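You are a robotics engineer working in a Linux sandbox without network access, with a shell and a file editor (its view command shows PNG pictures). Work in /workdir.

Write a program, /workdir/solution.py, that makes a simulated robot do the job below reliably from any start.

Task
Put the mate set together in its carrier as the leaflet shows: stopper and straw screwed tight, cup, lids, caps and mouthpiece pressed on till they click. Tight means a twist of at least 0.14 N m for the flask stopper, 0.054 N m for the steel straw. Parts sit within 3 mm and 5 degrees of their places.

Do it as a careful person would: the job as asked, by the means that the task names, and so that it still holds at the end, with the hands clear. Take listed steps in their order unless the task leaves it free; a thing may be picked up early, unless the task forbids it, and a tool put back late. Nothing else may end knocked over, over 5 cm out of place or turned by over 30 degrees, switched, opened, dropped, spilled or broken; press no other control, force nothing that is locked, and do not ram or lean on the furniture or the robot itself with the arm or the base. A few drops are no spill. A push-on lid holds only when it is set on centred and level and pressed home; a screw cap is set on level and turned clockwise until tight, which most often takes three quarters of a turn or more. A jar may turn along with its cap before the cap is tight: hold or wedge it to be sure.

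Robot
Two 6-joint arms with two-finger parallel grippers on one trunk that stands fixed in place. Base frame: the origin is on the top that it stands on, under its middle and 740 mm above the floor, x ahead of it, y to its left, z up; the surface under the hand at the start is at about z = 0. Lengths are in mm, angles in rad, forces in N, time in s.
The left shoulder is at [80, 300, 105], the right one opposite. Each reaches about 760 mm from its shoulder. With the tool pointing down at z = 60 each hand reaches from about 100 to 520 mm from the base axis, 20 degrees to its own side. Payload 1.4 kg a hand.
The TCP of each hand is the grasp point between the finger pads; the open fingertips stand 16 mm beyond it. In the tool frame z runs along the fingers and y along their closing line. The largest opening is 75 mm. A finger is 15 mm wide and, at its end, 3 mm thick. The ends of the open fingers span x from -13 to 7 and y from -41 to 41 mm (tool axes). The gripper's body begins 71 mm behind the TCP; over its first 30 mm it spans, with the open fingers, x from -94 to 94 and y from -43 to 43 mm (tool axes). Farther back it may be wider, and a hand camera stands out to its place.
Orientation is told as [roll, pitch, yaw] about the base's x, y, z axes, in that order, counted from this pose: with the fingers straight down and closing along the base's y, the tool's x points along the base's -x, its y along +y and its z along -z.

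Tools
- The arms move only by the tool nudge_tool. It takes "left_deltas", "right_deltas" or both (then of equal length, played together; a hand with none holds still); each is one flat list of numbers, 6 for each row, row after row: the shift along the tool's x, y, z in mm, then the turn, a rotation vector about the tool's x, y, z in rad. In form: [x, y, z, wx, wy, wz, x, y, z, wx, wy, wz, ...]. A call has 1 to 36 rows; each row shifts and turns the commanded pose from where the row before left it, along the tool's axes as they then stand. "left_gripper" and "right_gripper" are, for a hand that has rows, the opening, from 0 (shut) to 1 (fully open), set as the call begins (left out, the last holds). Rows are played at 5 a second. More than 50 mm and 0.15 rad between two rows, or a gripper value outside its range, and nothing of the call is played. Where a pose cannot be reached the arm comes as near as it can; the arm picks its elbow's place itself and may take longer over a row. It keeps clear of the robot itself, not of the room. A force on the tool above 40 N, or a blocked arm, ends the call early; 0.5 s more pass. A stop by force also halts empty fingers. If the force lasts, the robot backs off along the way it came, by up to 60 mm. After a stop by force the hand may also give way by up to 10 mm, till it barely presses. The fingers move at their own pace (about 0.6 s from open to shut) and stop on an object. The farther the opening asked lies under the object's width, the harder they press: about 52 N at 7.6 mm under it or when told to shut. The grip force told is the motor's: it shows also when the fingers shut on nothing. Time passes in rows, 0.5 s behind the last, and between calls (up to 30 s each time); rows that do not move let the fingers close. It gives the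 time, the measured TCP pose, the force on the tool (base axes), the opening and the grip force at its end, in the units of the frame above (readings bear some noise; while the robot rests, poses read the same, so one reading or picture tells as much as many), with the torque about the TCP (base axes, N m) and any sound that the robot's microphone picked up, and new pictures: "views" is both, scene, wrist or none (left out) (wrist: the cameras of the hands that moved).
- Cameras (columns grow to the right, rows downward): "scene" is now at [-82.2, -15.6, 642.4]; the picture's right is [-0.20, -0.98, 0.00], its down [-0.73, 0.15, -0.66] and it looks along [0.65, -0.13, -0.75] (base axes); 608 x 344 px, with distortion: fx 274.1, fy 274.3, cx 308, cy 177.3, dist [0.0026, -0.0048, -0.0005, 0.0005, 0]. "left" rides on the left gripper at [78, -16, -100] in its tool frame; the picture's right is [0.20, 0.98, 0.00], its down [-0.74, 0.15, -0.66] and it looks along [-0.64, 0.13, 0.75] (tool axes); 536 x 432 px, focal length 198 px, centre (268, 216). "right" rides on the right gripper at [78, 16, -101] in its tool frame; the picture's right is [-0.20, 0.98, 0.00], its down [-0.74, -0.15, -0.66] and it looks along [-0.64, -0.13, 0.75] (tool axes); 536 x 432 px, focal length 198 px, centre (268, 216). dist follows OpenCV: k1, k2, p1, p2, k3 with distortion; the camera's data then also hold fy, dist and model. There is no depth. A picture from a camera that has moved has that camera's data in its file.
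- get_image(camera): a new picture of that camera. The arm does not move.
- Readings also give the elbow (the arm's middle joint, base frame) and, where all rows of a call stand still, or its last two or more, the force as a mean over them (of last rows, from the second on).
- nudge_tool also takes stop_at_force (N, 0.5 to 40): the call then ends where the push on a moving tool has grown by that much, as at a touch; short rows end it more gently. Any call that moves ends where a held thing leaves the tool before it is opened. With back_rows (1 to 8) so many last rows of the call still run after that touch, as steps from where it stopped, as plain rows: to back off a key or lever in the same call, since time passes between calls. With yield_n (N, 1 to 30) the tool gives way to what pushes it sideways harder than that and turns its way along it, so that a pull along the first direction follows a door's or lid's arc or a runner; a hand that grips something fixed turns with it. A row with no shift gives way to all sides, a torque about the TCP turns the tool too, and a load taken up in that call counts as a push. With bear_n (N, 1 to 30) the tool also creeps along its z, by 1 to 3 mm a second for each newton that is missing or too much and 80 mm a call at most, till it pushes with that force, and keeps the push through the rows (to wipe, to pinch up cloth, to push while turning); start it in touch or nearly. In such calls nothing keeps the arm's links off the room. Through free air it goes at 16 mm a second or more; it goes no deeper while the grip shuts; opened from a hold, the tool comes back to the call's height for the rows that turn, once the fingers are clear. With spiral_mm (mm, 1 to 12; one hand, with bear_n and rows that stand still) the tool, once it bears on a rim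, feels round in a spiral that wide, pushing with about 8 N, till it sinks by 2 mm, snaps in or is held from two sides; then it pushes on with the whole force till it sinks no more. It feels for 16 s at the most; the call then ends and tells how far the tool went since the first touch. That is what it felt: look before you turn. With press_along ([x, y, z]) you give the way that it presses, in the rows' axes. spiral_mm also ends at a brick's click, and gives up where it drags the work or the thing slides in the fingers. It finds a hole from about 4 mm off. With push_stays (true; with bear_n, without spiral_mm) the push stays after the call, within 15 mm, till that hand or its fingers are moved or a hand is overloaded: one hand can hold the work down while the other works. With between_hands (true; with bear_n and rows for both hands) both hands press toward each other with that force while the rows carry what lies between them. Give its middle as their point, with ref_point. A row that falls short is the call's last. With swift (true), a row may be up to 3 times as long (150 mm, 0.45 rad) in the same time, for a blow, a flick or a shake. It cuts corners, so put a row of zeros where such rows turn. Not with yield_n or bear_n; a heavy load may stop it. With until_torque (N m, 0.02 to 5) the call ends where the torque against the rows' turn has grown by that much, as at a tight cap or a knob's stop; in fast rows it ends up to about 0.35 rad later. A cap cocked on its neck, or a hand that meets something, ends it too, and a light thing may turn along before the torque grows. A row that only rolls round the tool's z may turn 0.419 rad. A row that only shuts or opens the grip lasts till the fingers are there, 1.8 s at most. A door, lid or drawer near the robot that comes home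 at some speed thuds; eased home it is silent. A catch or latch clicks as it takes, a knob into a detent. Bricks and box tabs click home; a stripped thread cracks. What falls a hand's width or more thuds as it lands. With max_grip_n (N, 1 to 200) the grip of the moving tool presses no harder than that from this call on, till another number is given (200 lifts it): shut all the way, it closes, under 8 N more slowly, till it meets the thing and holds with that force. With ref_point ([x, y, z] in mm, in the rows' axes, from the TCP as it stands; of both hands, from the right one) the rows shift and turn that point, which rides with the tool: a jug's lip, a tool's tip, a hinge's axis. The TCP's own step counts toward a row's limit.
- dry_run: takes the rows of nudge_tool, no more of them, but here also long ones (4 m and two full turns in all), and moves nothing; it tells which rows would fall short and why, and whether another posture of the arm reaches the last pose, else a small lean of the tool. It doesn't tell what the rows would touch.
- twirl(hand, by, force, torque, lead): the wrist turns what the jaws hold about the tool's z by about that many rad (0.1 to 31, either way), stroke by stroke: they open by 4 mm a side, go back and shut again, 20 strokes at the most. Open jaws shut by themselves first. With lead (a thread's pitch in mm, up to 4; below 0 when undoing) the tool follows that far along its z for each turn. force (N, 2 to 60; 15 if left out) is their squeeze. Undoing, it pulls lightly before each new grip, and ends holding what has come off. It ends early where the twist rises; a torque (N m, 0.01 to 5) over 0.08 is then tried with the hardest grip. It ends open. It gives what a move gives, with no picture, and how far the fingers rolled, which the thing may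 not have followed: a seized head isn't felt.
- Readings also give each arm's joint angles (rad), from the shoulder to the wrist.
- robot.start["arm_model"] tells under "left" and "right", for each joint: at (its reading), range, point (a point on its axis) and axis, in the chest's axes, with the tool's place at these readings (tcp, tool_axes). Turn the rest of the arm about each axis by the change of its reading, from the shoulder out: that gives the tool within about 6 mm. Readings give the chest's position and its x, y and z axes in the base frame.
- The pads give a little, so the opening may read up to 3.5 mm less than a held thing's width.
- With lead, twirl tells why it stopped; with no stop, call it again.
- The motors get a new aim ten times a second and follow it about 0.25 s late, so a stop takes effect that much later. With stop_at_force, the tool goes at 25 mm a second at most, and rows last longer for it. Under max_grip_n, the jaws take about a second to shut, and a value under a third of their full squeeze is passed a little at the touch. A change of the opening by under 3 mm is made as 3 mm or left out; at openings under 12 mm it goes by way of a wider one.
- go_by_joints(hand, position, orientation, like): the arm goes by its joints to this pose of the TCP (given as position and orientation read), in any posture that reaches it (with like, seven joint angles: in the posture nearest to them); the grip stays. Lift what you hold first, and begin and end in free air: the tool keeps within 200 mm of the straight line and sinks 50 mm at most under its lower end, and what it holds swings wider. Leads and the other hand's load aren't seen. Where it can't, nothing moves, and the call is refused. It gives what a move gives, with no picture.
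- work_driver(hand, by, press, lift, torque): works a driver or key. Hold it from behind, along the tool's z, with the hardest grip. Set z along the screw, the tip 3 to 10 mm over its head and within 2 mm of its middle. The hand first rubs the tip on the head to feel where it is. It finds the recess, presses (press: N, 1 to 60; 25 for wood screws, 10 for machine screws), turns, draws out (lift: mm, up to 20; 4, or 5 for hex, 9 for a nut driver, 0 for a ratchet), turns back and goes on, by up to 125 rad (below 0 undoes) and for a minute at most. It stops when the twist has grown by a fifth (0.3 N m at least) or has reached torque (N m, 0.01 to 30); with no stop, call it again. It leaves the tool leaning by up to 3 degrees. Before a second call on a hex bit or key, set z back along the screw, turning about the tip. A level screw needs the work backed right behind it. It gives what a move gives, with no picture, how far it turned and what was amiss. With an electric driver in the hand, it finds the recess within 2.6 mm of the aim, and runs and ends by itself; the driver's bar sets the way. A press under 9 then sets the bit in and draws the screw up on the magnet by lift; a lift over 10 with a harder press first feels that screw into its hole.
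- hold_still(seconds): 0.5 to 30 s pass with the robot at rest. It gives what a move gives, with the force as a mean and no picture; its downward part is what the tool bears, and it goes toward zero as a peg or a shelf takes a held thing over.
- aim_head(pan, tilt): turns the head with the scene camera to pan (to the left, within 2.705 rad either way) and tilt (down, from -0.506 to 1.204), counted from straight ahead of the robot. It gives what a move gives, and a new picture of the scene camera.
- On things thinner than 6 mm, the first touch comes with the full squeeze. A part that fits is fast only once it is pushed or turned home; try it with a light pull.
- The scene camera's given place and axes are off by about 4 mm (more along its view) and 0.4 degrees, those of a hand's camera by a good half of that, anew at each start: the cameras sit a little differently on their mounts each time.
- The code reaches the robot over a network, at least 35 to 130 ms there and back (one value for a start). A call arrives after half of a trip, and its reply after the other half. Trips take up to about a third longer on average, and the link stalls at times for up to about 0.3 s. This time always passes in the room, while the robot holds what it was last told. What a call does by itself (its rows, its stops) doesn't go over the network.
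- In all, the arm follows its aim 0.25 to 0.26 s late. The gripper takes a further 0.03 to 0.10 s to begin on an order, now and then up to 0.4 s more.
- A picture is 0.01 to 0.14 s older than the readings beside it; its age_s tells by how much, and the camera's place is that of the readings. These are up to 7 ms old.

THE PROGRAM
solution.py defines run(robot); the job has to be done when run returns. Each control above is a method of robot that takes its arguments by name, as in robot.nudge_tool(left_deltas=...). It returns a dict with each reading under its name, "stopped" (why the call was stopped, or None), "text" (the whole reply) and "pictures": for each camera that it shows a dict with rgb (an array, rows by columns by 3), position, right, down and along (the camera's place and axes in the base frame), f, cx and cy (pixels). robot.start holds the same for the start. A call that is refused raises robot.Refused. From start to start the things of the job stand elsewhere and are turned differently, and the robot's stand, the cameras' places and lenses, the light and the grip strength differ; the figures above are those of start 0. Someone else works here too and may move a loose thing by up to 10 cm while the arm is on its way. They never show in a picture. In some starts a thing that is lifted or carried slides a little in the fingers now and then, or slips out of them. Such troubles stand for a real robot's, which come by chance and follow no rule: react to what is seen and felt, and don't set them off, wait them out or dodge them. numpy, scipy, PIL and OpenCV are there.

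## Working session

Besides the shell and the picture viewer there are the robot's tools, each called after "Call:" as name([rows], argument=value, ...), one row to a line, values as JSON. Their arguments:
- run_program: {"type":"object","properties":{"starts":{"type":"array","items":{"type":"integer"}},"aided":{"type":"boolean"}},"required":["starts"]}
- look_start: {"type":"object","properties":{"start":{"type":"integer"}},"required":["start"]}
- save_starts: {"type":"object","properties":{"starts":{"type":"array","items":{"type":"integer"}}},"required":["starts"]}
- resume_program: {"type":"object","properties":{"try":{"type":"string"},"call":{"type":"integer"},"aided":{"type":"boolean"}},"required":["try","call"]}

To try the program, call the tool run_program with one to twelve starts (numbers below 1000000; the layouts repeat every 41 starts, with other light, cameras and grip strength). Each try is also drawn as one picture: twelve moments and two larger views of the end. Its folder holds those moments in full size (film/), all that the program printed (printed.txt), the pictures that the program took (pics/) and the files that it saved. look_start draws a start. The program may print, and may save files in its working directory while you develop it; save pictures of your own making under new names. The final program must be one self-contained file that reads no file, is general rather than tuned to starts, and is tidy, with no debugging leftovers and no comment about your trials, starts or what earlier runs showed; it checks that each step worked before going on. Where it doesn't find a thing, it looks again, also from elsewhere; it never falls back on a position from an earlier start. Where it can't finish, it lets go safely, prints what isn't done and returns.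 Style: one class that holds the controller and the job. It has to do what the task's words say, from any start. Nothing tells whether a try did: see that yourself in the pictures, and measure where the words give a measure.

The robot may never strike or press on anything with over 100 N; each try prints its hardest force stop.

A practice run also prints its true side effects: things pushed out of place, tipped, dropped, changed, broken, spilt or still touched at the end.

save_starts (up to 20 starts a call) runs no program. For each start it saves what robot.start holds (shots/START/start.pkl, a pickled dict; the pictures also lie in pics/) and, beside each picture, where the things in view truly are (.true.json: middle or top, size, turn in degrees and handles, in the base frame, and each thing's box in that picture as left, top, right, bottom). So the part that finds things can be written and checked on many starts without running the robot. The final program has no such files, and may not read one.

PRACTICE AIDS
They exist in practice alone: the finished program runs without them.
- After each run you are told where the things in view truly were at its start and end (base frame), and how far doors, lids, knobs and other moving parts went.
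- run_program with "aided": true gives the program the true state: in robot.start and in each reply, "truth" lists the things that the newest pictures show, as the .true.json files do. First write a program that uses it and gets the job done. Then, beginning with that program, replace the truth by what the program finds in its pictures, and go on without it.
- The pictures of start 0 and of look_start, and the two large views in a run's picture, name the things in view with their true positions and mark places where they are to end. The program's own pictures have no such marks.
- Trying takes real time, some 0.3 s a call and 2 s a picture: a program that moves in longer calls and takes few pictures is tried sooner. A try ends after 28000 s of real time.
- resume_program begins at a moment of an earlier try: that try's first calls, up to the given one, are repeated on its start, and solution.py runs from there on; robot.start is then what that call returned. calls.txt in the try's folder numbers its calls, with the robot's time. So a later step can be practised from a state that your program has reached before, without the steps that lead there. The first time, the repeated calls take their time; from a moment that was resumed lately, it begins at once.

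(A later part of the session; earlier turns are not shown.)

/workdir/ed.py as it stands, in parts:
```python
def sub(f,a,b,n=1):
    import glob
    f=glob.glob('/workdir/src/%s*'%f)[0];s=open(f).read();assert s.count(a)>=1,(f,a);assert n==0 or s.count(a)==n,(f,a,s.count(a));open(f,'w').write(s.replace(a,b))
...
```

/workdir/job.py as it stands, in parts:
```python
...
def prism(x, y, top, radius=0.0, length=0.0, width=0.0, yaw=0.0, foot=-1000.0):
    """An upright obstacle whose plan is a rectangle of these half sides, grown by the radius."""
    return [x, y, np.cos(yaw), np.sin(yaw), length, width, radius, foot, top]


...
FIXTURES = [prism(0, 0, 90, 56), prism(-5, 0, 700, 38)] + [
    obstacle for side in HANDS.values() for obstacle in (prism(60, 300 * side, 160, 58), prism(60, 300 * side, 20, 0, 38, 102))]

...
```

```bash
cd /workdir && cp -r src src_ctx15 && python - <<'E'
from ed import *
sub('10',"(prism(60, 300 * side, 160, 58), prism(60, 300 * side, 20, 0, 38, 102))","(prism(60, 300 * side, 160, 74), prism(60, 300 * side, 30, 16, 38, 102))")
E
python build.py; nproc; (python mock.py $(seq 0 20) > o1.txt 2>&1 & python mock.py $(seq 21 40) > o2.txt 2>&1; wait; echo done > o3.txt) > /dev/null 2>&1 &
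sleep 1; cat src/50_seeing.py
```

```text
2
    # -------------------------------------------------------------------------------------------------------- seeing

    def view_from(self, camera, picture):
        """A view, with the robot's parts as they stand in its way."""
        view = new_view(camera, picture)
        if camera in HANDS:
            view.mount = self.mounts.setdefault(camera, np.linalg.inv(self.read_frame(camera)) @ view.mount)
        self.pin(view)
        return view

    def pin(self, view):
        """Notes in a view where its camera and the robot's parts are now thought to be."""
        view.lens = self.lens(view)
        view.robot = self.robot_solids(view.camera)

    def lens(self, view, state=None):
        """The true frame of the camera that took a view."""
        carrier = self.where(view.camera if view.camera in HANDS else None, state)
        return carrier @ view.mount @ displaced(self.unknowns((view.camera, "camera"), state))

    def robot_solids(self, camera):
        """The grippers' blocks and the balls of the robot's other parts that may hide things from a camera."""
        blocks, balls = [], [BODY_BALLS]
        for hand in HANDS:
            t = self.where(hand)
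            blocks += [to_world(t, block) for block in hand_blocks(hand, self.opening[hand])]
            centres, radii, _ = self.balls(hand, self.true_joints(hand, t), self.opening[hand])
            count = len(hand_balls(hand, 0)) + sum(map(len, ARM_BALLS))
            balls.append(np.c_[centres, radii][np.r_[:sum(map(len, ARM_BALLS)), count - (hand != camera):count]])
        return SimpleNamespace(blocks=blocks, planes=[planes_of(block) - [0, 0, 0, 1.2] for block in blocks], balls=np.concatenate(balls))

    def hidden(self, solids, eye, points, without=()):
        """Whether the robot's solids or the things hide these points from the place eye."""
        hidden = np.zeros(len(points), bool)
        if solids:
            hidden = behind_balls(solids.balls[:, :3], solids.balls[:, 3], eye, points)
            for planes in solids.planes:
                hidden |= behind_planes(planes, eye, points)
        for name in self.things:
            form, t = SHAPES[name], self.where(name)
            bound = to_world(t, [[0, 0, form.height / 2]]), np.hypot(form.radius, form.height / 2)
            near = np.flatnonzero(behind_balls(*bound, eye, points) & ~hidden)
            if name not in without and len(near):
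                hidden[near] = behind_shape(form, to_local(t, eye), to_local(t, points[near]))
        return hidden

    def visible_samples(self, view, name, seen_at, t, without=None):
        """The edge samples that show of a thing at the frame t, which is seen_at in the camera's frame."""
        form, eye = SHAPES[name], np.linalg.inv(seen_at)[:3, 3]
        samples = contours(form, eye)
        points = samples[:, :3] + 0.3 * unit(samples[:, 6:9] + samples[:, 12:15])
        shown = in_picture(view, to_world(seen_at, points)) & ~behind_shape(form, eye, points)
        if name not in HANDS:
            shown[shown] = ~self.hidden(view.robot, to_world(t, eye), to_world(t, points[shown]), without or [name])
        return samples[shown]

    def visible_trace(self, view, name, seen_at):
        samples = self.visible_samples(view, name, seen_at, self.where(name))
        return traced(view, samples, seen_at, 0.6) if len(samples) >= 8 else None

    def misfit(self, view, name, seen_at, state):
        """The shift and turn from seen_at to where the state puts a thing in the camera's frame, and its derivative."""
        states = state + np.r_[np.zeros((1, len(state))), 1e-5 * np.eye(len(state))]
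        t = np.linalg.inv(self.lens(view, states) @ seen_at) @ self.where(name, states)
        steps = np.c_[t[:, :3, 3], rotation_vector(t[:, :3, :3])]
        return steps[0], (steps[1:] - steps[0]).T / 1e-5

    def fit(self, view, name):
        """Fits a thing's edges in a view."""
        seen_at = np.linalg.inv(self.lens(view)) @ self.where(name)
        trace = self.visible_trace(view, name, seen_at)
        if trace is None:
            return None
        _, rates = self.misfit(view, name, seen_at, self.mean)
        spread = rates @ self.cov @ rates.T + np.diag(np.square([0.3] * 3 + [0.002] * 3))
        start, step = seen_at, rough_step(view, trace, spread, self.rng)
        for reach in (3, 2, 2):
            seen_at = start @ displaced(step)
            trace = self.visible_trace(view, name, seen_at)
            if trace is None:
                return None
            offsets, trust = nearest_edges(view, trace, reach)
            outward = (trace.stuffs[:, 0] == 0) * 1.0 - (trace.stuffs[:, 1] == 0)
            rates = np.c_[np.einsum("ni,nij->nj", trace.normal, trace.rates), outward]
            change, prior = np.zeros(7), np.pad(np.linalg.inv(spread), (0, 1)) + np.diag([0] * 6 + [1 / 0.25 ** 2])
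            for width in (1.5, 1.0, 0.7, 0.6):
                weights = trust / (1 + ((offsets - rates @ change) / width) ** 2) ** 2 / 0.4 ** 2 / np.sqrt(1 + len(trust) / 15)
                information, pull = rates.T * weights @ rates, rates.T * weights @ offsets
                change = np.linalg.solve(information + prior, pull - prior @ np.r_[step, 0])
            step = step + change[:6]
        shared = information[:6, 6] / (information[6, 6] + prior[6, 6])
        agreeing = np.minimum(trust * 2, 1) * ramp(np.abs(offsets - rates @ change), 1.2, 0.6)
        surprise = np.sqrt(step @ prior[:6, :6] @ step)
        return SimpleNamespace(seen_at=seen_at, information=information[:6, :6] - np.outer(shared, information[6, :6]),
                               pull=pull[:6] - shared * pull[6], support=agreeing.mean(), count=len(trust),
                               good=agreeing.mean() > 0.5 + 2 / len(trust) and surprise < 5,
                               surprise=surprise, trace=trace, agreeing=agreeing)

    def absorb(self, view, name, fit):
        """Updates the filter with a fit."""
        floor = np.diag(np.square([0.08 + 0.0006 * np.linalg.norm(fit.seen_at[:3, 3])] * 3 + [0.1 * DEG] * 3))
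        soften = np.linalg.inv(np.eye(6) + fit.information @ floor)
        information, pull, state = soften @ fit.information, soften @ fit.pull, self.mean
        for _ in range(2):
            step, rates = self.misfit(view, name, fit.seen_at, state)
            gain = self.cov @ rates.T @ np.linalg.inv(np.eye(6) + information @ rates @ self.cov @ rates.T)
            state = self.mean + gain @ (pull - information @ (step + rates @ (self.mean - state)))
        cov = self.cov - gain @ information @ rates @ self.cov
        self.mean, self.cov = state, (cov + cov.T) / 2

    def take_fits(self, view, names):
        """Fits things in a view one after the other, and takes in the fits that are borne out."""
        fits = {}
        self.pin(view)
        for name in names:
            fit = fits[name] = self.fit(view, name)
            if fit and fit.good:
                self.absorb(view, name, fit)
                self.pin(view)
                self.missed.discard(name)
                if name in self.fallen and self.things[name].parent:
                    self.fallen.discard(name)
            elif fit and fit.count >= 25 and fit.support < GONE and (view.camera in HANDS or name in LANDMARKS):
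                self.missed.add(name)
        return {name: fit for name, fit in fits.items() if fit}

    def observe(self, view, names=None, without=None):
        """Fits the things in a view, the plainest first; where hardly any fits, the arm may be off its estimate instead."""
        def plainness(name):
            return SHAPES[name].radius * SHAPES[name].height / np.sum((self.where(name) - view.lens)[:3, 3] ** 2)

        def support(fits):
            return np.average([fit.support for fit in fits.values()] + [0.5], weights=[fit.count for fit in fits.values()] + [30])

        names, before = names or sorted(set(self.things) - {without}, key=plainness, reverse=True), (self.mean, self.cov.copy(), set(self.missed))
        fits = self.take_fits(view, names)
        if view.camera in HANDS and len(fits) > 2 and support(fits) < 0.45:
            after, (self.mean, self.cov, self.missed) = (self.mean, self.cov, self.missed), before
            self.loosen((view.camera, "play"), np.full(6, 3 * DEG))
            again = self.take_fits(view, names)
            if support(again) > 0.62:
                return again
            self.mean, self.cov, self.missed = after
            self.pin(view)
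        return fits

    def likely_places(self, name, probe, views, around, count):
        """Scores and frames of places where the views show a thing's probe: a patch of a stuff at some height."""
        form, pitch = SHAPES[name], 4.0
        stuff, (x, y, height), sides, out = probe
        length, width = max(sides), min(sides)
        low, high = np.array([[0, -880], [780, 880]])
        if around is not None:
            low, high = np.clip(around[:2] + np.array([[-1], [1]]) * (around[2] + 1.5 * form.radius + 20), low, high)
        grid = np.stack(np.meshgrid(*(np.arange(a, b + 1, pitch) for a, b in zip(low, high))), -1)
        votes, voters = np.zeros((2,) + grid.shape[:2], np.float32)
        for view in views:
            eye = view.lens[:3, 3]
            points = np.dstack([grid + out * unit(eye[:2] - grid), np.full(votes.shape, height)])
            ahead = to_local(view.lens, points)
            at = pixels(view, ahead)
            shown = view.weight * in_picture(view, ahead) * sampled(view.free, at)
            votes += shown * sampled(view.odds[STUFFS.index(stuff)], at)
            voters += shown
        votes /= voters + 0.3
        gaps = prism_gaps(np.dstack([grid, np.full(votes.shape, 5)]), 0, 0, self.obstacles(without=self.family(name)) + FIXTURES, 50)
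        allowed = (gaps > 0.8 * min(form.radius, 25)) & (grid[..., 0] > 65) & (np.hypot(grid[..., 0] - 60, np.abs(grid[..., 1]) - 300) < 730)
        if around is not None:
            allowed &= np.linalg.norm(grid - around[:2], axis=-1) < around[2] + np.hypot(x, y)
        rim, yaws = min(width, 25) + 6, np.arange(*YAWS.get(name, (0, np.pi)), 12 / length) if length > width else np.zeros(1)
        reach = int((length + rim) / pitch) + 2
        cells, scores = np.mgrid[-reach:reach + 1, -reach:reach + 1].T * pitch, []
        for yaw in yaws:
            outside = np.linalg.norm(np.maximum(np.abs(cells @ spin(2, yaw)[:2, :2]) - sides + width, 0), axis=-1) - width
            inner, outer = ramp(outside, 2, -2), ramp(outside, 0, 4) * ramp(outside, rim + 4, rim)
            if stuff == "edge":
                inner, outer = ramp(np.abs(outside), 5, 1), ramp(outside, -5, -9) * 1.0
            scores.append(cv2.filter2D(votes, -1, inner / inner.sum() - (0.7 if stuff != "edge" else 1.2) * outer / outer.sum()) * allowed)
        score, yaws = np.max(scores, 0), yaws[np.argmax(scores, 0)]
        peaks = np.argwhere((score >= cv2.dilate(score, np.ones((2 * int(width / pitch) + 3,) * 2))) & (score > 0.02))
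        return [(score[row, column], standing(*grid[row, column], yaws[row, column]) @ frame([-x, -y, 0]))
                for row, column in peaks[np.argsort(-score[tuple(peaks.T)])[:count]]]

    def unexplained(self, view, name):
        """A mask of a view that is dim where the robot or a known thing outside the named one's family shows."""
        mask = np.ones(view.light.shape[:2], np.float32)
        hulls = [(outline_of(other, self.where(other)), 0.05) for other in set(self.things) - set(self.family(name))]
        balls = view.robot.balls[:, None]
        hulls += [(points, 0.0) for points in view.robot.blocks + list(balls[..., :3] + balls[..., 3:] * CIRCLE @ view.lens[:3, :3].T)]
        for points, value in hulls:
            ahead = to_local(view.lens, points)
            ahead = ahead[ahead[:, 2] > 10]
            if len(ahead) > 2:
                cv2.fillConvexPoly(mask, cv2.convexHull(pixels(view, ahead).clip(-9999, 9999).round().astype(np.int32)), value)
        return cv2.erode(mask, np.ones((3, 3)))

    def best_shift(self, name, views, t, pitch, blur):
        """The score and the frame of the best level shift of a thing from the frame t, judged in all views."""
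        shifts = np.c_[np.mgrid[-4:5, -4:5].reshape(2, -1).T * pitch, np.zeros(81)]
        total, weight = np.zeros(81), 0.5
        for view in views:
            seen_at = np.linalg.inv(view.lens) @ t
            samples = self.visible_samples(view, name, seen_at, t, self.family(name))
            if len(samples) >= 8:
                share = view.weight * min(len(samples) / (0.4 * len(SHAPES[name].edges)), 1)
                samples = samples[::len(samples) // 70 + 1]
                trace = traced(view, samples, seen_at)
                places = pixels(view, to_local(view.lens, to_world(t, samples[:, :3]) + shifts[:, None]))
                free = 0.2 + 0.8 * sampled(view.free, places)
                total += share * (free * edge_scores(*blurred(view, trace, blur), trace, places, 0.5 + blur)).mean(1)
                weight += share * free.mean()
        return total.max() / weight, frame(shifts[np.argmax(total)]) @ t

    def candidates(self, name, views, around=None, count=3):
        """Scores and frames of the places where the views may show a thing standing on the table, the best first."""
        form, found = SHAPES[name], []
        pitch, turn = np.clip(form.radius / 6, 2.0, 7), min(10 / form.radius, 0.4)
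        for view in views:
            view.free = self.unexplained(view, name)
        yaws = {"carrier": (0, np.pi), "filter": (0, 1.05, 2.1)}.get(name, [0])
        rough = [(vote, *self.best_shift(name, views, t @ standing(0, 0, yaw), pitch, 1.5))
                 for vote, t in self.likely_places(name, form.probe, views, around, 3 if name == "carrier" else 7) for yaw in yaws]
        for vote, _, t in sorted(rough, key=lambda row: -row[0] - row[1])[:count]:
            score, t = max((self.best_shift(name, views, t @ standing(0, 0, turn * part), pitch / 3, 0.9)
                            for part in ((-1, -0.5, 0, 0.5, 1) if form.radius > 50 else (0,))), key=lambda pair: pair[0])
            found.append((score + vote, t))
        return sorted(found, key=lambda pair: -pair[0])

    def fallen_candidates(self, name, views, around=None, count=3):
        """Scores and frames of the best postures of a fallen part at the places where the views may show it."""
        def best_turned(place, yaws, pitch, blur):
            score, t = max((self.best_shift(name, views, place @ standing(0, 0, yaw) @ rest, pitch, blur) for yaw in yaws),
                           key=lambda pair: pair[0])
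            return score, t @ np.linalg.inv(rest)

        form, look, found = SHAPES[name], FALLEN[name], []
        pitch, turn = max(form.radius / 6, 3.0), min(12 / form.height, 0.4)
        for view in views:
            view.free = self.unexplained(view, name)
        probe = look.stuff, (0, 0, form.radius), (form.radius, form.radius), 0
        for vote, spot in self.likely_places(name, probe, views, around, count):
            for lean in look.leans:
                rest = leaning(name, lean)
                for yaws in np.array_split(np.arange(0, 2 * np.pi, turn), 4) if lean < 3 else [[0]]:
                    score, place = best_turned(spot, yaws, pitch, 2.5)
                    for fine in (0.6, 0.3, 0.15):
                        score, place = best_turned(place, np.arange(-1, 2) * fine * turn, fine * pitch / 2, 0.7 + 1.5 * fine)
                    found.append((score + vote, place @ rest))
        return sorted(found, key=lambda pair: -pair[0])

    def evidence(self, name, views, t):
        """By how many edge samples close views speak more for than against a part being at about the frame t."""
        def net_support(seen_at):
            offsets, trust = nearest_edges(view, traced(view, samples, seen_at, 0.6), 2)
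            return np.sum(np.minimum(2 * trust, 1) * ramp(np.abs(offsets), 1.8, 0.7) - 0.5)

        total = 0
        for view in views:
            best = np.linalg.inv(view.lens) @ t
            samples = self.visible_samples(view, name, best, t, [name])
            samples = samples[samples[:, 18] != samples[:, 19]]
            if len(samples) >= 8:
                for count, pitch in ((2, 1.8), (1, 0.7)):
                    best = max(frame(pitch * np.mgrid[-count:count + 1, -count:count + 1, :1].reshape(3, -1).T) @ best, key=net_support)
                total += net_support(best)
        return total

    # ------------------------------------------------------------------------------------------------------- finding

    def stand(self, name, t):
        """Records that a thing rests on the table at about the frame t."""
        form, axes = SHAPES[name], block_diag(t[:3, :3], t[:3, :3])
        spread = [8, 8, 0.05, 0, 0, 6 / form.radius * bool(form.blocks)] if not lying(t) else [5, 5, 0.4, 0.015, 0.015, 6 / form.height]
        self.put(name, t, axes.T * np.square(spread) @ axes)
        for part, place in STORED.items():
            if name == "holder" and part not in self.things:
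                self.put(part, t @ place, [0.5, 0.5, 0.5, 0.04, 0.04, 0], name)

    def identify(self, name, views, around):
        """Places a part in the posture that close views bear out best, if they bear out any."""
        frames = [t for _, t in self.candidates(name, views, around) + self.fallen_candidates(name, views, around, 3)[:9]]
        evidence = [self.evidence(name, views, t) for t in frames]
        if max(evidence, default=0) > 12:
            self.stand(name, frames[np.argmax(evidence)])

    def locate(self, names, views, around=None):
        """Searches the views for things, of those that are alike the plainest first; gives those that it newly placed."""
        placed = []
        for group in ALIKE:
            group = [name for name in group if name in names]
            while group:
                offers = [(score, name, t) for name in group for score, t in self.candidates(name, views, around)[:1]]
                score, name, t = max(offers, key=lambda offer: offer[0], default=(0, None, None))
                if score < FOUND:
                    break
                group.remove(name)
                if name == "holder":
                    t = max((t, t @ standing(0, 0, np.pi)),
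                            key=lambda t: self.best_shift("mouthpiece", views, t @ STORED["mouthpiece"], 2, 1.5)[0])
                marks = np.c_[[0, 60 * (SHAPES[name].radius > 50)], np.zeros((2, 2))]
                if name not in self.things or np.abs(to_world(t, marks) - to_world(self.where(name), marks)).max() > 10:
                    self.stand(name, t)
                    placed.append(name)
                (self.missed.discard if score > SURE else self.missed.add)(name)
        return placed

    def recheck(self, views):
        """Searches for the loose things that were missed, near where they stood; tells whether one was moved."""
        moved = []
        for name in sorted(name for name in self.missed - self.fallen if self.things[name].parent is None and upright(self.where(name))):
            spot = self.where(name)[:2, 3]
            found = self.locate([name], views + [self.overview(bearing_of(spot))], np.r_[spot, 130])
            for view in views * len(found):
                self.observe(view, found)
            moved += found
        return bool(moved)

    def find(self, name):
        """Checks from the head that things stand as they did; a part that does not is looked for till it is found."""
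        loose = "holder" if name in STORED and (name not in self.things or self.things[name].parent == "holder") else name
        self.pinch[name] = PARTS[name].pinch
        self.loosen_stack(name)
        if loose in self.things:
            self.observe(self.overview(0.6 * bearing_of(self.where(loose)[:2, 3])))
            if name in self.missed:
                self.missed.add(loose)
            self.recheck([])
        for thing in ("carrier", loose, name):
            if self.lost(thing):
                for hand in HANDS:
                    self.park(hand)
                self.search(thing, [self.overview(pan) for pan in (0.45, -0.45)])

    def search(self, name, views):
        """Looks closely at the places where a thing may be, and then at those that were least seen, till it is found."""
        middle = min(SHAPES[name].height / 2, 40) * UP
        last = [to_world(self.where(name), middle)] if name in self.things else []
        leads, checked = [(SURE, spot) for spot in last], []
        seen = 9.0 * (prism_gaps(TABLE, 0, 0, self.obstacles(without=[name]) + FIXTURES, 20) < 10)
        nearness = np.exp(-(np.linalg.norm(TABLE[:, None] - TABLE, axis=-1) / 110) ** 2)
        for turn in range(24):
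            for view in views:
                ahead = to_local(view.lens, TABLE)
                shown = in_picture(view, ahead) & ~self.hidden(view.robot, view.lens[:3, 3], TABLE, [name])
                seen += shown * view.focal[0] ** 2 / np.sum(ahead ** 2, 1)
            found = self.candidates(name, views, count=9)
            if name in self.fallen or (name in PARTS and turn > 3):
                found += self.fallen_candidates(name, views, count=4)
            leads += [(score - sum(np.linalg.norm(t[:3, 3] - spot) for spot in last) / 1500, to_world(t, middle))
                      for score, t in found if score > (FOUND if turn else 0.45)]
            leads = [lead for lead in leads if all(np.linalg.norm((lead[1] - spot)[:2]) > 30 for spot in checked)]
            if leads and turn % 4 < 3:
                checked.append(max(leads, key=lambda lead: lead[0])[1])
                views, around = self.look_around(name, checked[-1], 3), np.r_[checked[-1][:2], 60]
                if self.lost(name) and name not in self.fallen:
                    self.locate([name], views, around)
                if self.lost(name) and name in PARTS:
                    self.identify(name, views, around)
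                if not self.lost(name):
                    return
            else:
                least = np.argmax(nearness @ (np.exp(-seen / 0.4) / (1 + sum(np.sum((TABLE - spot) ** 2, 1) for spot in last) / 250 ** 2)))
                seen += 0.5 * nearness[least]
                views = self.look_around(name, TABLE[least], 1)
        raise RuntimeError(f"the {name} is not to be found")

    def look_around(self, name, target, count):
        """Views of a target from up to so many sides, taken by hands that stay higher than the named thing."""
        views, sides, height = [], [], SHAPES[name].height
        for hand in sorted(HANDS, key=lambda hand: -HANDS[hand] * target[1]):
            most = min(len(views) + 3, count)
            if len(views) < most:
                self.park(OTHER[hand])
                for pose, lens in zip(*self.viewpoints(hand, target, self.obstacles(hand), 120, 180 + 1.5 * height, 0.4, 1.1)):
                    side = bearing_of(lens - target)
                    if (len(views) < most and min(pose[2], lens[2] - 25) > height + 18
                            and all(abs(wrapped(side - other)) > 0.5 for other in sides)
                            and not self.hidden(None, lens, target[None], self.missed | self.fallen | {name})[0] and self.passes(hand, pose)):
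                        self.travel(hand, pose, WIDEST)
                        views += self.snap(hand)
                        self.observe(views[-1])
                        sides.append(side)
        return views

    def orient(self, name, views):
        """Turns the estimate of a flat thing, which looks alike from many sides, to the yaw that suits the views best."""
        t, parent = self.where(name), self.things[name].parent
        for view in views:
            view.free = np.ones(view.light.shape[:2], np.float32)
        yaws = wrapped(np.arange(20) * np.pi / 20, np.pi)
        scores = [sum(self.best_shift(name, [view], t @ standing(0, 0, yaw), 0.4, 0.8)[0] for view in views) for yaw in yaws]
        if abs(yaws[np.argmax(scores)]) > 0.2:
            self.put(name, t @ standing(0, 0, yaws[np.argmax(scores)]), [1, 1, 0.5, 0.01, 0.01, 0.1], parent)

    def snap(self, *hands):
        """Views from the cameras of these hands."""
        reply = self.take_reading(self.robot.nudge_tool(views="wrist", **{hand + "_deltas": [0.0] * 6 for hand in hands}))
        return [self.view_from(hand, reply["pictures"][hand]) for hand in hands]

    def overview(self, pan, tilt=0.9):
        return self.view_from("scene", self.take_reading(self.robot.aim_head(pan=pan, tilt=tilt))["pictures"]["scene"])

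    def survey(self):
        """Finds all things and, with them as landmarks, the errors of the arms."""
        pictures = self.robot.start["pictures"]
        for hand in HANDS:
            self.observe(self.view_from(hand, pictures[hand]), [hand])
        views = [self.view_from("scene", pictures["scene"])]
        for hand in HANDS:
            self.rise(hand, max(240 - self.where(hand)[2, 3], 10))
        for hand in HANDS:
            self.park(hand)
        views += [self.overview(pan) for pan in (0.45, -0.45, 0.0)]
        self.locate(LANDMARKS, views)
        for view in views[1:]:
            self.observe(view)
        for view in views:
            view.lens = self.lens(view)
        for hand in HANDS:
            views += self.tour(hand)
        self.locate(LANDMARKS + ["steel cup"], views)
        for name in sorted(LANDMARKS + ["steel cup", "filter"], key=lambda name: -SHAPES[name].height):
            if self.lost(name):
                self.attempt(self.search, name, views)

    def tour(self, hand):
        """Views of the table from a hand, and one from the head of what the parked arm hides."""
        views = []
        for pose in sided(hand, TOUR):
            if self.room(hand, tool_frame([pose]), WIDEST, self.obstacles(hand))[0] > 15 and self.passes(hand, pose):
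                self.travel(hand, pose, WIDEST)
                views += self.snap(hand)
                self.observe(views[-1])
                if len(views) == 2:
                    views.append(self.overview(0.9 * HANDS[hand], 1.0))
        self.park(hand)
        return views
```

```bash
cd /workdir && cat src/55_plans.py
```

```text
    # --------------------------------------------------------------------------------------------- choosing the grips

    def grasp_poses(self, hand, name, t, tilts=TILTS):
        """Poses, by tilt and by yaw, that grip a part at the frame t; the fingers close across a part that lies."""
        pinch = self.pinch[name]
        yaws = bearing_of(t[:3, 2]) + pinch.skew + np.array([0, np.pi]) if lying(t) else bearing_of(t[:3, 3] - arm_base(hand)) + SWINGS
        return pinching(pinch, t, yaws, tilts[:, None])

    def spread_for(self, name):
        """The opening with which the fingers come to a part and leave it."""
        return min(self.pinch[name].width + 16, WIDEST)

    def top_over_pinch(self, name, t):
        return outline_of(name, t)[:, 2].max() - to_world(t, self.pinch[name].point)[2]

    def lift_of(self, name, t=None):
        """How far the open fingers rise from their grip on a part, here or at the frame t, till they clear its top."""
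        return max(self.top_over_pinch(name, self.where(name) if t is None else t) + 21, 35)

    def parked_obstacles(self, hand, without):
        """What is in a hand's way while the other arm is parked."""
        return self.obstacles(without=without) + self.arm_prisms(OTHER[hand], tool_frame(sided(OTHER[hand], PARK)))

    def room_over(self, hand, name, t, poses, prisms):
        """For grasp poses by tilt and by yaw: the room over the part, with the hand tilted up to three steps more."""
        room = self.room(hand, tool_frame(poses + [0, 0, self.lift_of(name, t) + 3, 0, 0]), self.spread_for(name), prisms, enough=14)
        return np.max([room[np.minimum(np.arange(len(room)) + more, len(room) - 1)] - 2 * more for more in range(4)], 0)

    def entry_of(self, name, goal):
        """The height over its goal at which a part is clear of all that stands on the goal's base."""
        return goal.depth + 14 + 16 * (name == "steel cup" and goal.depth > 0)

    def grasp_merits(self, hand, name, t, seated=False, firmness=0.25, tilts=TILTS):
        """Grasp poses and their merits: the room that they leave, there and lifted, their ease, view and strength."""
        poses, part = self.grasp_poses(hand, name, t, tilts), PARTS[name]
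        prisms = np.array(self.parked_obstacles(hand, [name, part.base if seated else name]))
        prisms[prisms[:, 8] < outline_of(name, t)[:, 2].min() + 2, 8] -= 7
        room = np.min([self.room(hand, tool_frame(poses + [0, 0, z, 0, 0]), self.spread_for(name), prisms, enough=14)
                       for z in (0, self.entry_of(name, part) + 5 if seated else LIFT)] + [self.room_over(hand, name, t, poses, prisms)], 0)
        swings = wrapped(poses[..., 3] - bearing_of(t[:3, 3] - arm_base(hand)))
        ease = -4 * np.abs(poses[..., 4] - part.tilt) - 1.2 * np.abs(swings - 0.7 * (seated and part.fit == "screw"))
        lenses = (tool_frame(poses + [0, 0, self.lift_of(name, t) / 2, 0, 0]) @ MOUNTS[hand])[..., None, :3, 3]
        sight = lenses + (to_world(t, self.pinch[name].point) - lenses) * np.linspace(0.1, 0.9, 7)[:, None]
        ease -= 7 * (prism_gaps(sight, 0, 0, prisms, 1).min(-1) < 0)
        if seated and part.fit == "push":
            ease -= firmness * (FIRMEST - self.strength(hand, tool_frame(poses)).clip(0, FIRMEST))
        return poses, np.where(room > 3, room + np.maximum(ease, -50), -99)

    def best_grip(self, name):
        """The hand and the pose that best grip a part on its seat and bear on it."""
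        options = [(merits.max(), hand, poses.reshape(-1, 5)[np.argmax(merits)])
                   for hand in HANDS for poses, merits in [self.grasp_merits(hand, name, self.where(name), True, 1.3)]]
        merit, hand, pose = max(options, key=lambda option: option[0])
        if merit < -50:
            raise self.cramped(f"no room to grip the {name}")
        return hand, pose

    def legs(self, hand, name, start, spot=None):
        """The ways in which a hand can take a part from the frame start to its seat or to a spot, the best first."""
        part, seated = PARTS[name], spot is None
        picks, first = self.grasp_merits(hand, name, start)
        if first.max() < -50:
            return []
        end = self.where(part.base) @ part.seat if seated else spot
        places, second = self.grasp_merits(hand, name, end, seated)
        merits = first[:, :, None] + second[:, None, :] + 2 * np.minimum(first[:, :, None], second[:, None, :])
        if name == "filter" and seated:
            turn = places[:, None, :, 3] - picks[:, :, None, 3] - heading(end) + heading(start)
            merits[np.abs(wrapped(turn, np.pi)) > 0.11] = -999
        legs = []
        for tilt, table in enumerate(merits):
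            a, b = np.unravel_index(np.argmax(table), table.shape)
            if table[a, b] > -50:
                goal = part if seated else resting_place(None, spot)
                legs.append(SimpleNamespace(merit=table[a, b] / 4, hand=hand, pick=picks[tilt, a], place=places[tilt, b], goal=goal))
        return sorted(legs, key=lambda leg: -leg.merit)

    def passable(self, name, leg):
        """Whether there is a clear way for a leg's load."""
        load = self.load_of(name, np.linalg.inv(tool_frame(leg.pick)) @ self.where(name), upright(self.where(name)))
        start, goal = leg.pick + [0, 0, LIFT, 0, 0], leg.place + [0, 0, self.entry_of(name, leg.goal), 0, 0]
        return self.route(leg.hand, start, goal, self.pinch[name].width, self.parked_obstacles(leg.hand, [name]), load, 200) is not None

    def free_spots(self, name):
        """Frames of some roomy places on the table for a part, apart from each other."""
        spots = np.array([[x, y, 5] for x in range(140, 520, 30) for y in range(-360, 361, 30)], float)
        gaps = prism_gaps(spots, SHAPES[name].radius, 0, self.obstacles(without=[name]) + FIXTURES, 70)
        order = np.argsort(0.1 * np.linalg.norm(spots - [300, 0, 0], axis=1) - gaps)
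        chosen = []
        for spot in spots[order][gaps[order] > 20]:
            if len(chosen) < 12 and all(np.linalg.norm(spot - other) > 55 for other in chosen):
                chosen.append(spot)
        return [standing(*spot[:2], yaw) for spot in chosen for yaw in np.arange(0, np.pi, 0.8 if name == "filter" else 4)]

    def ways_down(self, hand, name):
        """Legs by which a hand can stand the part that it holds on the table."""
        tilt, legs = np.argmin(np.abs(TILTS - pose_of(np.linalg.inv(self.where(name)) @ self.where(hand))[4])), []
        for spot in self.free_spots(name):
            poses, merits = (table[tilt] for table in self.grasp_merits(hand, name, spot))
            if merits.max() > -50:
                legs.append(SimpleNamespace(hand=hand, place=poses[np.argmax(merits)], goal=resting_place(None, spot)))
        return legs

    def plan(self, name):
        """The next leg of a part's way to its seat: straight there, or to a free spot from which it gets there."""
        if not upright(self.where(name)):
            return self.righting(name) or self.dislodging(name)
        direct = sorted((leg for hand in HANDS for leg in self.legs(hand, name, self.where(name))), key=lambda leg: -leg.merit)
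        direct = next((leg for leg in direct[:6] if self.passable(name, leg)), None)
        if direct and (direct.merit > 5 or name in STORED):
            return direct
        return self.relay(name, self, direct.merit + 5 if direct else -50) or direct

    def relay(self, name, later, least=-50):
        """A leg, of more than the least merit, to a free spot from which a part gets to its seat in the later scene."""
        relays = []
        for spot in self.free_spots(name) if name != "straw" else []:
            onward = max((leg.merit for hand in HANDS for leg in later.legs(hand, name, spot)), default=-99)
            relays += [(min(leg.merit, onward) + 0.1 * (leg.merit + onward), leg) for hand in HANDS if onward > -50
                       for leg in self.legs(hand, name, self.where(name), spot)[:2]]
        relays = sorted(relays, key=lambda pair: -pair[0])[:12]
        return next((leg for merit, leg in relays if merit > least and self.passable(name, leg)), None)

    def holds(self, hand, name, frames, seated=False):
        """Rows of pose, merit, the tilt that the hand would have with the part upright, and the number of the frame."""
        rows = []
        for number, t in enumerate(frames):
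            poses, merits = self.grasp_merits(hand, name, t, seated, tilts=ALL_TILTS)
            lean = np.arctan2(t[0, 2] * np.cos(poses[..., 3]) + t[1, 2] * np.sin(poses[..., 3]), t[2, 2])
            rows += list(np.dstack([poses, merits, poses[..., 4] + lean, np.full(merits.shape, number)])[merits > -50])
        return np.reshape(rows, (-1, 8))

    def resting_frames(self, name, lean):
        """Frames at which a part can rest on the table with this lean."""
        yaws = np.arange(0, 2 * np.pi, np.pi / 8) if 0 < lean < 3 else [0]
        spots = self.free_spots(name)[::4 if name == "filter" else 1][:8]
        frames = [standing(*spot[:2, 3], yaw) @ leaning(name, lean) for spot in spots for yaw in yaws]
        prisms = self.obstacles(without=[name]) + FIXTURES
        return [t for t in frames if prism_gaps(outline_of(name, t), 0, 0, prisms, 20).min() > 15]

    def righting(self, name):
        """The next leg for a fallen part: onto its foot, or else to where it can be taken for the leg after.

        The straw cannot stand, so it goes to its seat.
        """
        form, later = SHAPES[name], None
        tipping = np.arctan2(form.edges[form.edges[:, 2] < 0.5, 0].max(), form.height / 2)
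        picks = {hand: self.holds(hand, name, [self.where(name)]) for hand in HANDS}
        for lean, slack in ((0, max(0.9 * tipping - 0.1, 0)), (FALLEN[name].leans[0], 0.15), (np.pi, 0))[:2 if lying(self.where(name)) else 3]:
            seated = name == "straw" and not lean
            frames = [self.seat_of(PARTS[name])] if seated else self.resting_frames(name, lean)
            places, onward, options = {hand: self.holds(hand, name, frames, seated) for hand in HANDS}, np.full(len(frames), -99.0), []
            for hand in HANDS if later else ():
                np.maximum.at(onward, places[hand][:, 7].astype(int), pairings(places[hand], later[0][hand], later[1])[0].max(1, initial=-99))
            for hand, rows in places.items():
                if later:
                    rows[:, 5] = np.minimum(rows[:, 5], onward[rows[:, 7].astype(int)]) + 0.01 * rows[:, 5]
                merits, miss = pairings(picks[hand], rows, slack)
                options += [(merits[a, b], hand, picks[hand][a], rows[b], miss[a, b]) for a, b in np.argwhere(merits > -50)]
            for merit, hand, pick, place, miss in sorted(options, key=lambda option: -option[0])[:40:4]:
                seat = self.leaned_seat(name, place, place[6] - place[4] + miss)
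                leg = SimpleNamespace(merit=merit, hand=hand, pick=pick[:5], place=place[:5], goal=PARTS[name] if seated else resting_place(None, seat))
                if self.passable(name, leg):
                    return leg
            later = places, slack
        return None

    def dislodging(self, name):
        """A leg that takes a part from where it lies too cramped for its proper grip, and lays it down in the open."""
        t, options = self.where(name), []
        for doubt, self.pinch[name] in odd_pinches(name) if lying(t) else ():
            options += [(row[5] - 5 * doubt, hand, self.pinch[name], row[:5]) for hand in HANDS for row in self.holds(hand, name, [t])]
        seats = self.resting_frames(name, np.arccos(t[2, 2])) if options else []
        for _, hand, self.pinch[name], pick in sorted(options, key=lambda option: -option[0])[:18:3]:
            end, legs = int(np.cos(pick[3] - bearing_of(t[:3, 2]) - self.pinch[name].skew) < 0), []
            for seat in seats:
                poses, merits = self.grasp_merits(hand, name, seat, tilts=pick[4:])
                legs.append(SimpleNamespace(merit=merits[0, end], hand=hand, pick=pick, place=poses[0, end], goal=resting_place(None, seat)))
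            for leg in sorted(legs, key=lambda leg: -leg.merit)[:2]:
                if leg.merit > -50 and self.passable(name, leg):
                    return leg
        return None

    def leaned_seat(self, name, pose, lean):
        """The frame of a part that touches the table under the fingertips at a pose, and leans toward its yaw."""
        t = standing(0, 0, pose[3]) @ leaning(name, lean)
        return frame((to_world(tool_frame(pose[:5]), PINCH * UP) - to_world(t, self.pinch[name].point)) * [1, 1, 0]) @ t

    def foreseen(self, name):
        """A copy of the job as it will stand when a part's turn has come."""
        later = copy.copy(self)
        for key in ("things", "slots", "pinch", "missed", "fallen", "mean", "cov"):
            setattr(later, key, copy.copy(getattr(self, key)))
        for earlier in self.left[:self.left.index(name)]:
            later.put(earlier, self.place_of(earlier), np.zeros(6), PARTS[earlier].base)
        return later

    def sweep(self, hand, name, prisms, push=10):
        """The best stroke by which a hand that can push so hard turns a part, and a pose at which it can come and go."""
        poses, part = self.grasp_poses(hand, name, self.where(name)), PARTS[name]
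        low, high, over = (self.room(hand, tool_frame(poses + [0, 0, z, 0, 0]), self.spread_for(name), prisms, enough=10) > 3
                           for z in (-part.rest, 14, self.lift_of(name) + 3))
        low &= self.strength(hand, tool_frame(poses)) > push
        best = SimpleNamespace(merit=-99, hand=hand, start=None, entry=None, turn=0, hold=None, push=push)
        for tilt, row in enumerate(poses):
            run, extra = 0, np.where(over[tilt:tilt + 4].any(0), over[tilt:tilt + 4].argmax(0), 999)
            for last, flag in enumerate(low[tilt] & high[tilt]):
                run = min(run + 1, 11) * flag
                turn, entry = (run - 1) * 0.2, min(range(last, last - run, -1), key=lambda k: extra[k], default=last)
                merit = (min(turn, 1.6) + 0.2 * turn - 1.5 * abs(TILTS[tilt] - part.tilt) - 0.1 * abs(SWINGS[last] - turn / 2)
                         - 0.1 * extra[entry] + 0.14 * (push - 10))
                if run > 2 and merit > best.merit:
                    best.merit, best.start, best.entry, best.turn = merit, row[last], row[entry], turn
        return best

    def held_sweeps(self, hand, name):
        """Strokes by which a hand can turn a part while the other one holds the part's base from the side."""
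        base, holder = PARTS[name].base, OTHER[hand]
        t, prisms = self.where(base), self.obstacles(without=self.family(base))
        outward = bearing_of(t[:3, 3] - arm_base(holder))
        poses = np.array([[*to_world(t, [0, 0, height]), outward + yaw, tilt]
                          for height in (95, 115, 135) for tilt in np.arange(0.9, 1.75, 0.15) for yaw in SWINGS])
        room = np.min([self.room(holder, tool_frame(poses) @ frame(-back * UP), WIDEST, prisms, enough=12) for back in (0, 25, 55)], 0)
        sweeps = []
        for k in self.rng.permutation(np.flatnonzero(room > 4))[:50]:
            sweep = self.sweep(hand, name, prisms + self.arm_prisms(holder, tool_frame(poses[k]), WIDEST))
            sweep.hold, sweep.merit = poses[k], sweep.merit + 5 + room[k] / 20
            sweeps.append(sweep)
        return sweeps

    def best_sweep(self, name):
        """The best stroke for turning a part of those to which the hands find a way."""
        base = PARTS[name].base
        sweeps = [self.sweep(hand, name, self.parked_obstacles(hand, [name, base]), push)
                  for hand in HANDS for push in ((10, 16, 20, 24) if base == "flask" else (10,))]
        sweeps += [sweep for hand in HANDS if base == "flask" for sweep in self.held_sweeps(hand, name)]
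        for sweep in sorted((sweep for sweep in sweeps if sweep.turn), key=lambda sweep: -sweep.merit):
            hand, holder = sweep.hand, OTHER[sweep.hand]
            ways = [(hand, self.raised(hand, sweep.entry, self.lift_of(name) + 3), self.spread_for(name), self.parked_obstacles(hand, []))]
            if sweep.hold is not None:
                ways.append((holder, pose_of(tool_frame(sweep.hold) @ frame(-55 * UP)), WIDEST,
                             self.obstacles() + self.arm_prisms(hand, tool_frame(sweep.entry), self.spread_for(name))))
            if all(self.route(mover, sided(mover, PARK), *way, None, 200) is not None for mover, *way in ways):
                return sweep
        raise self.cramped(f"no room to turn the {name}")
```

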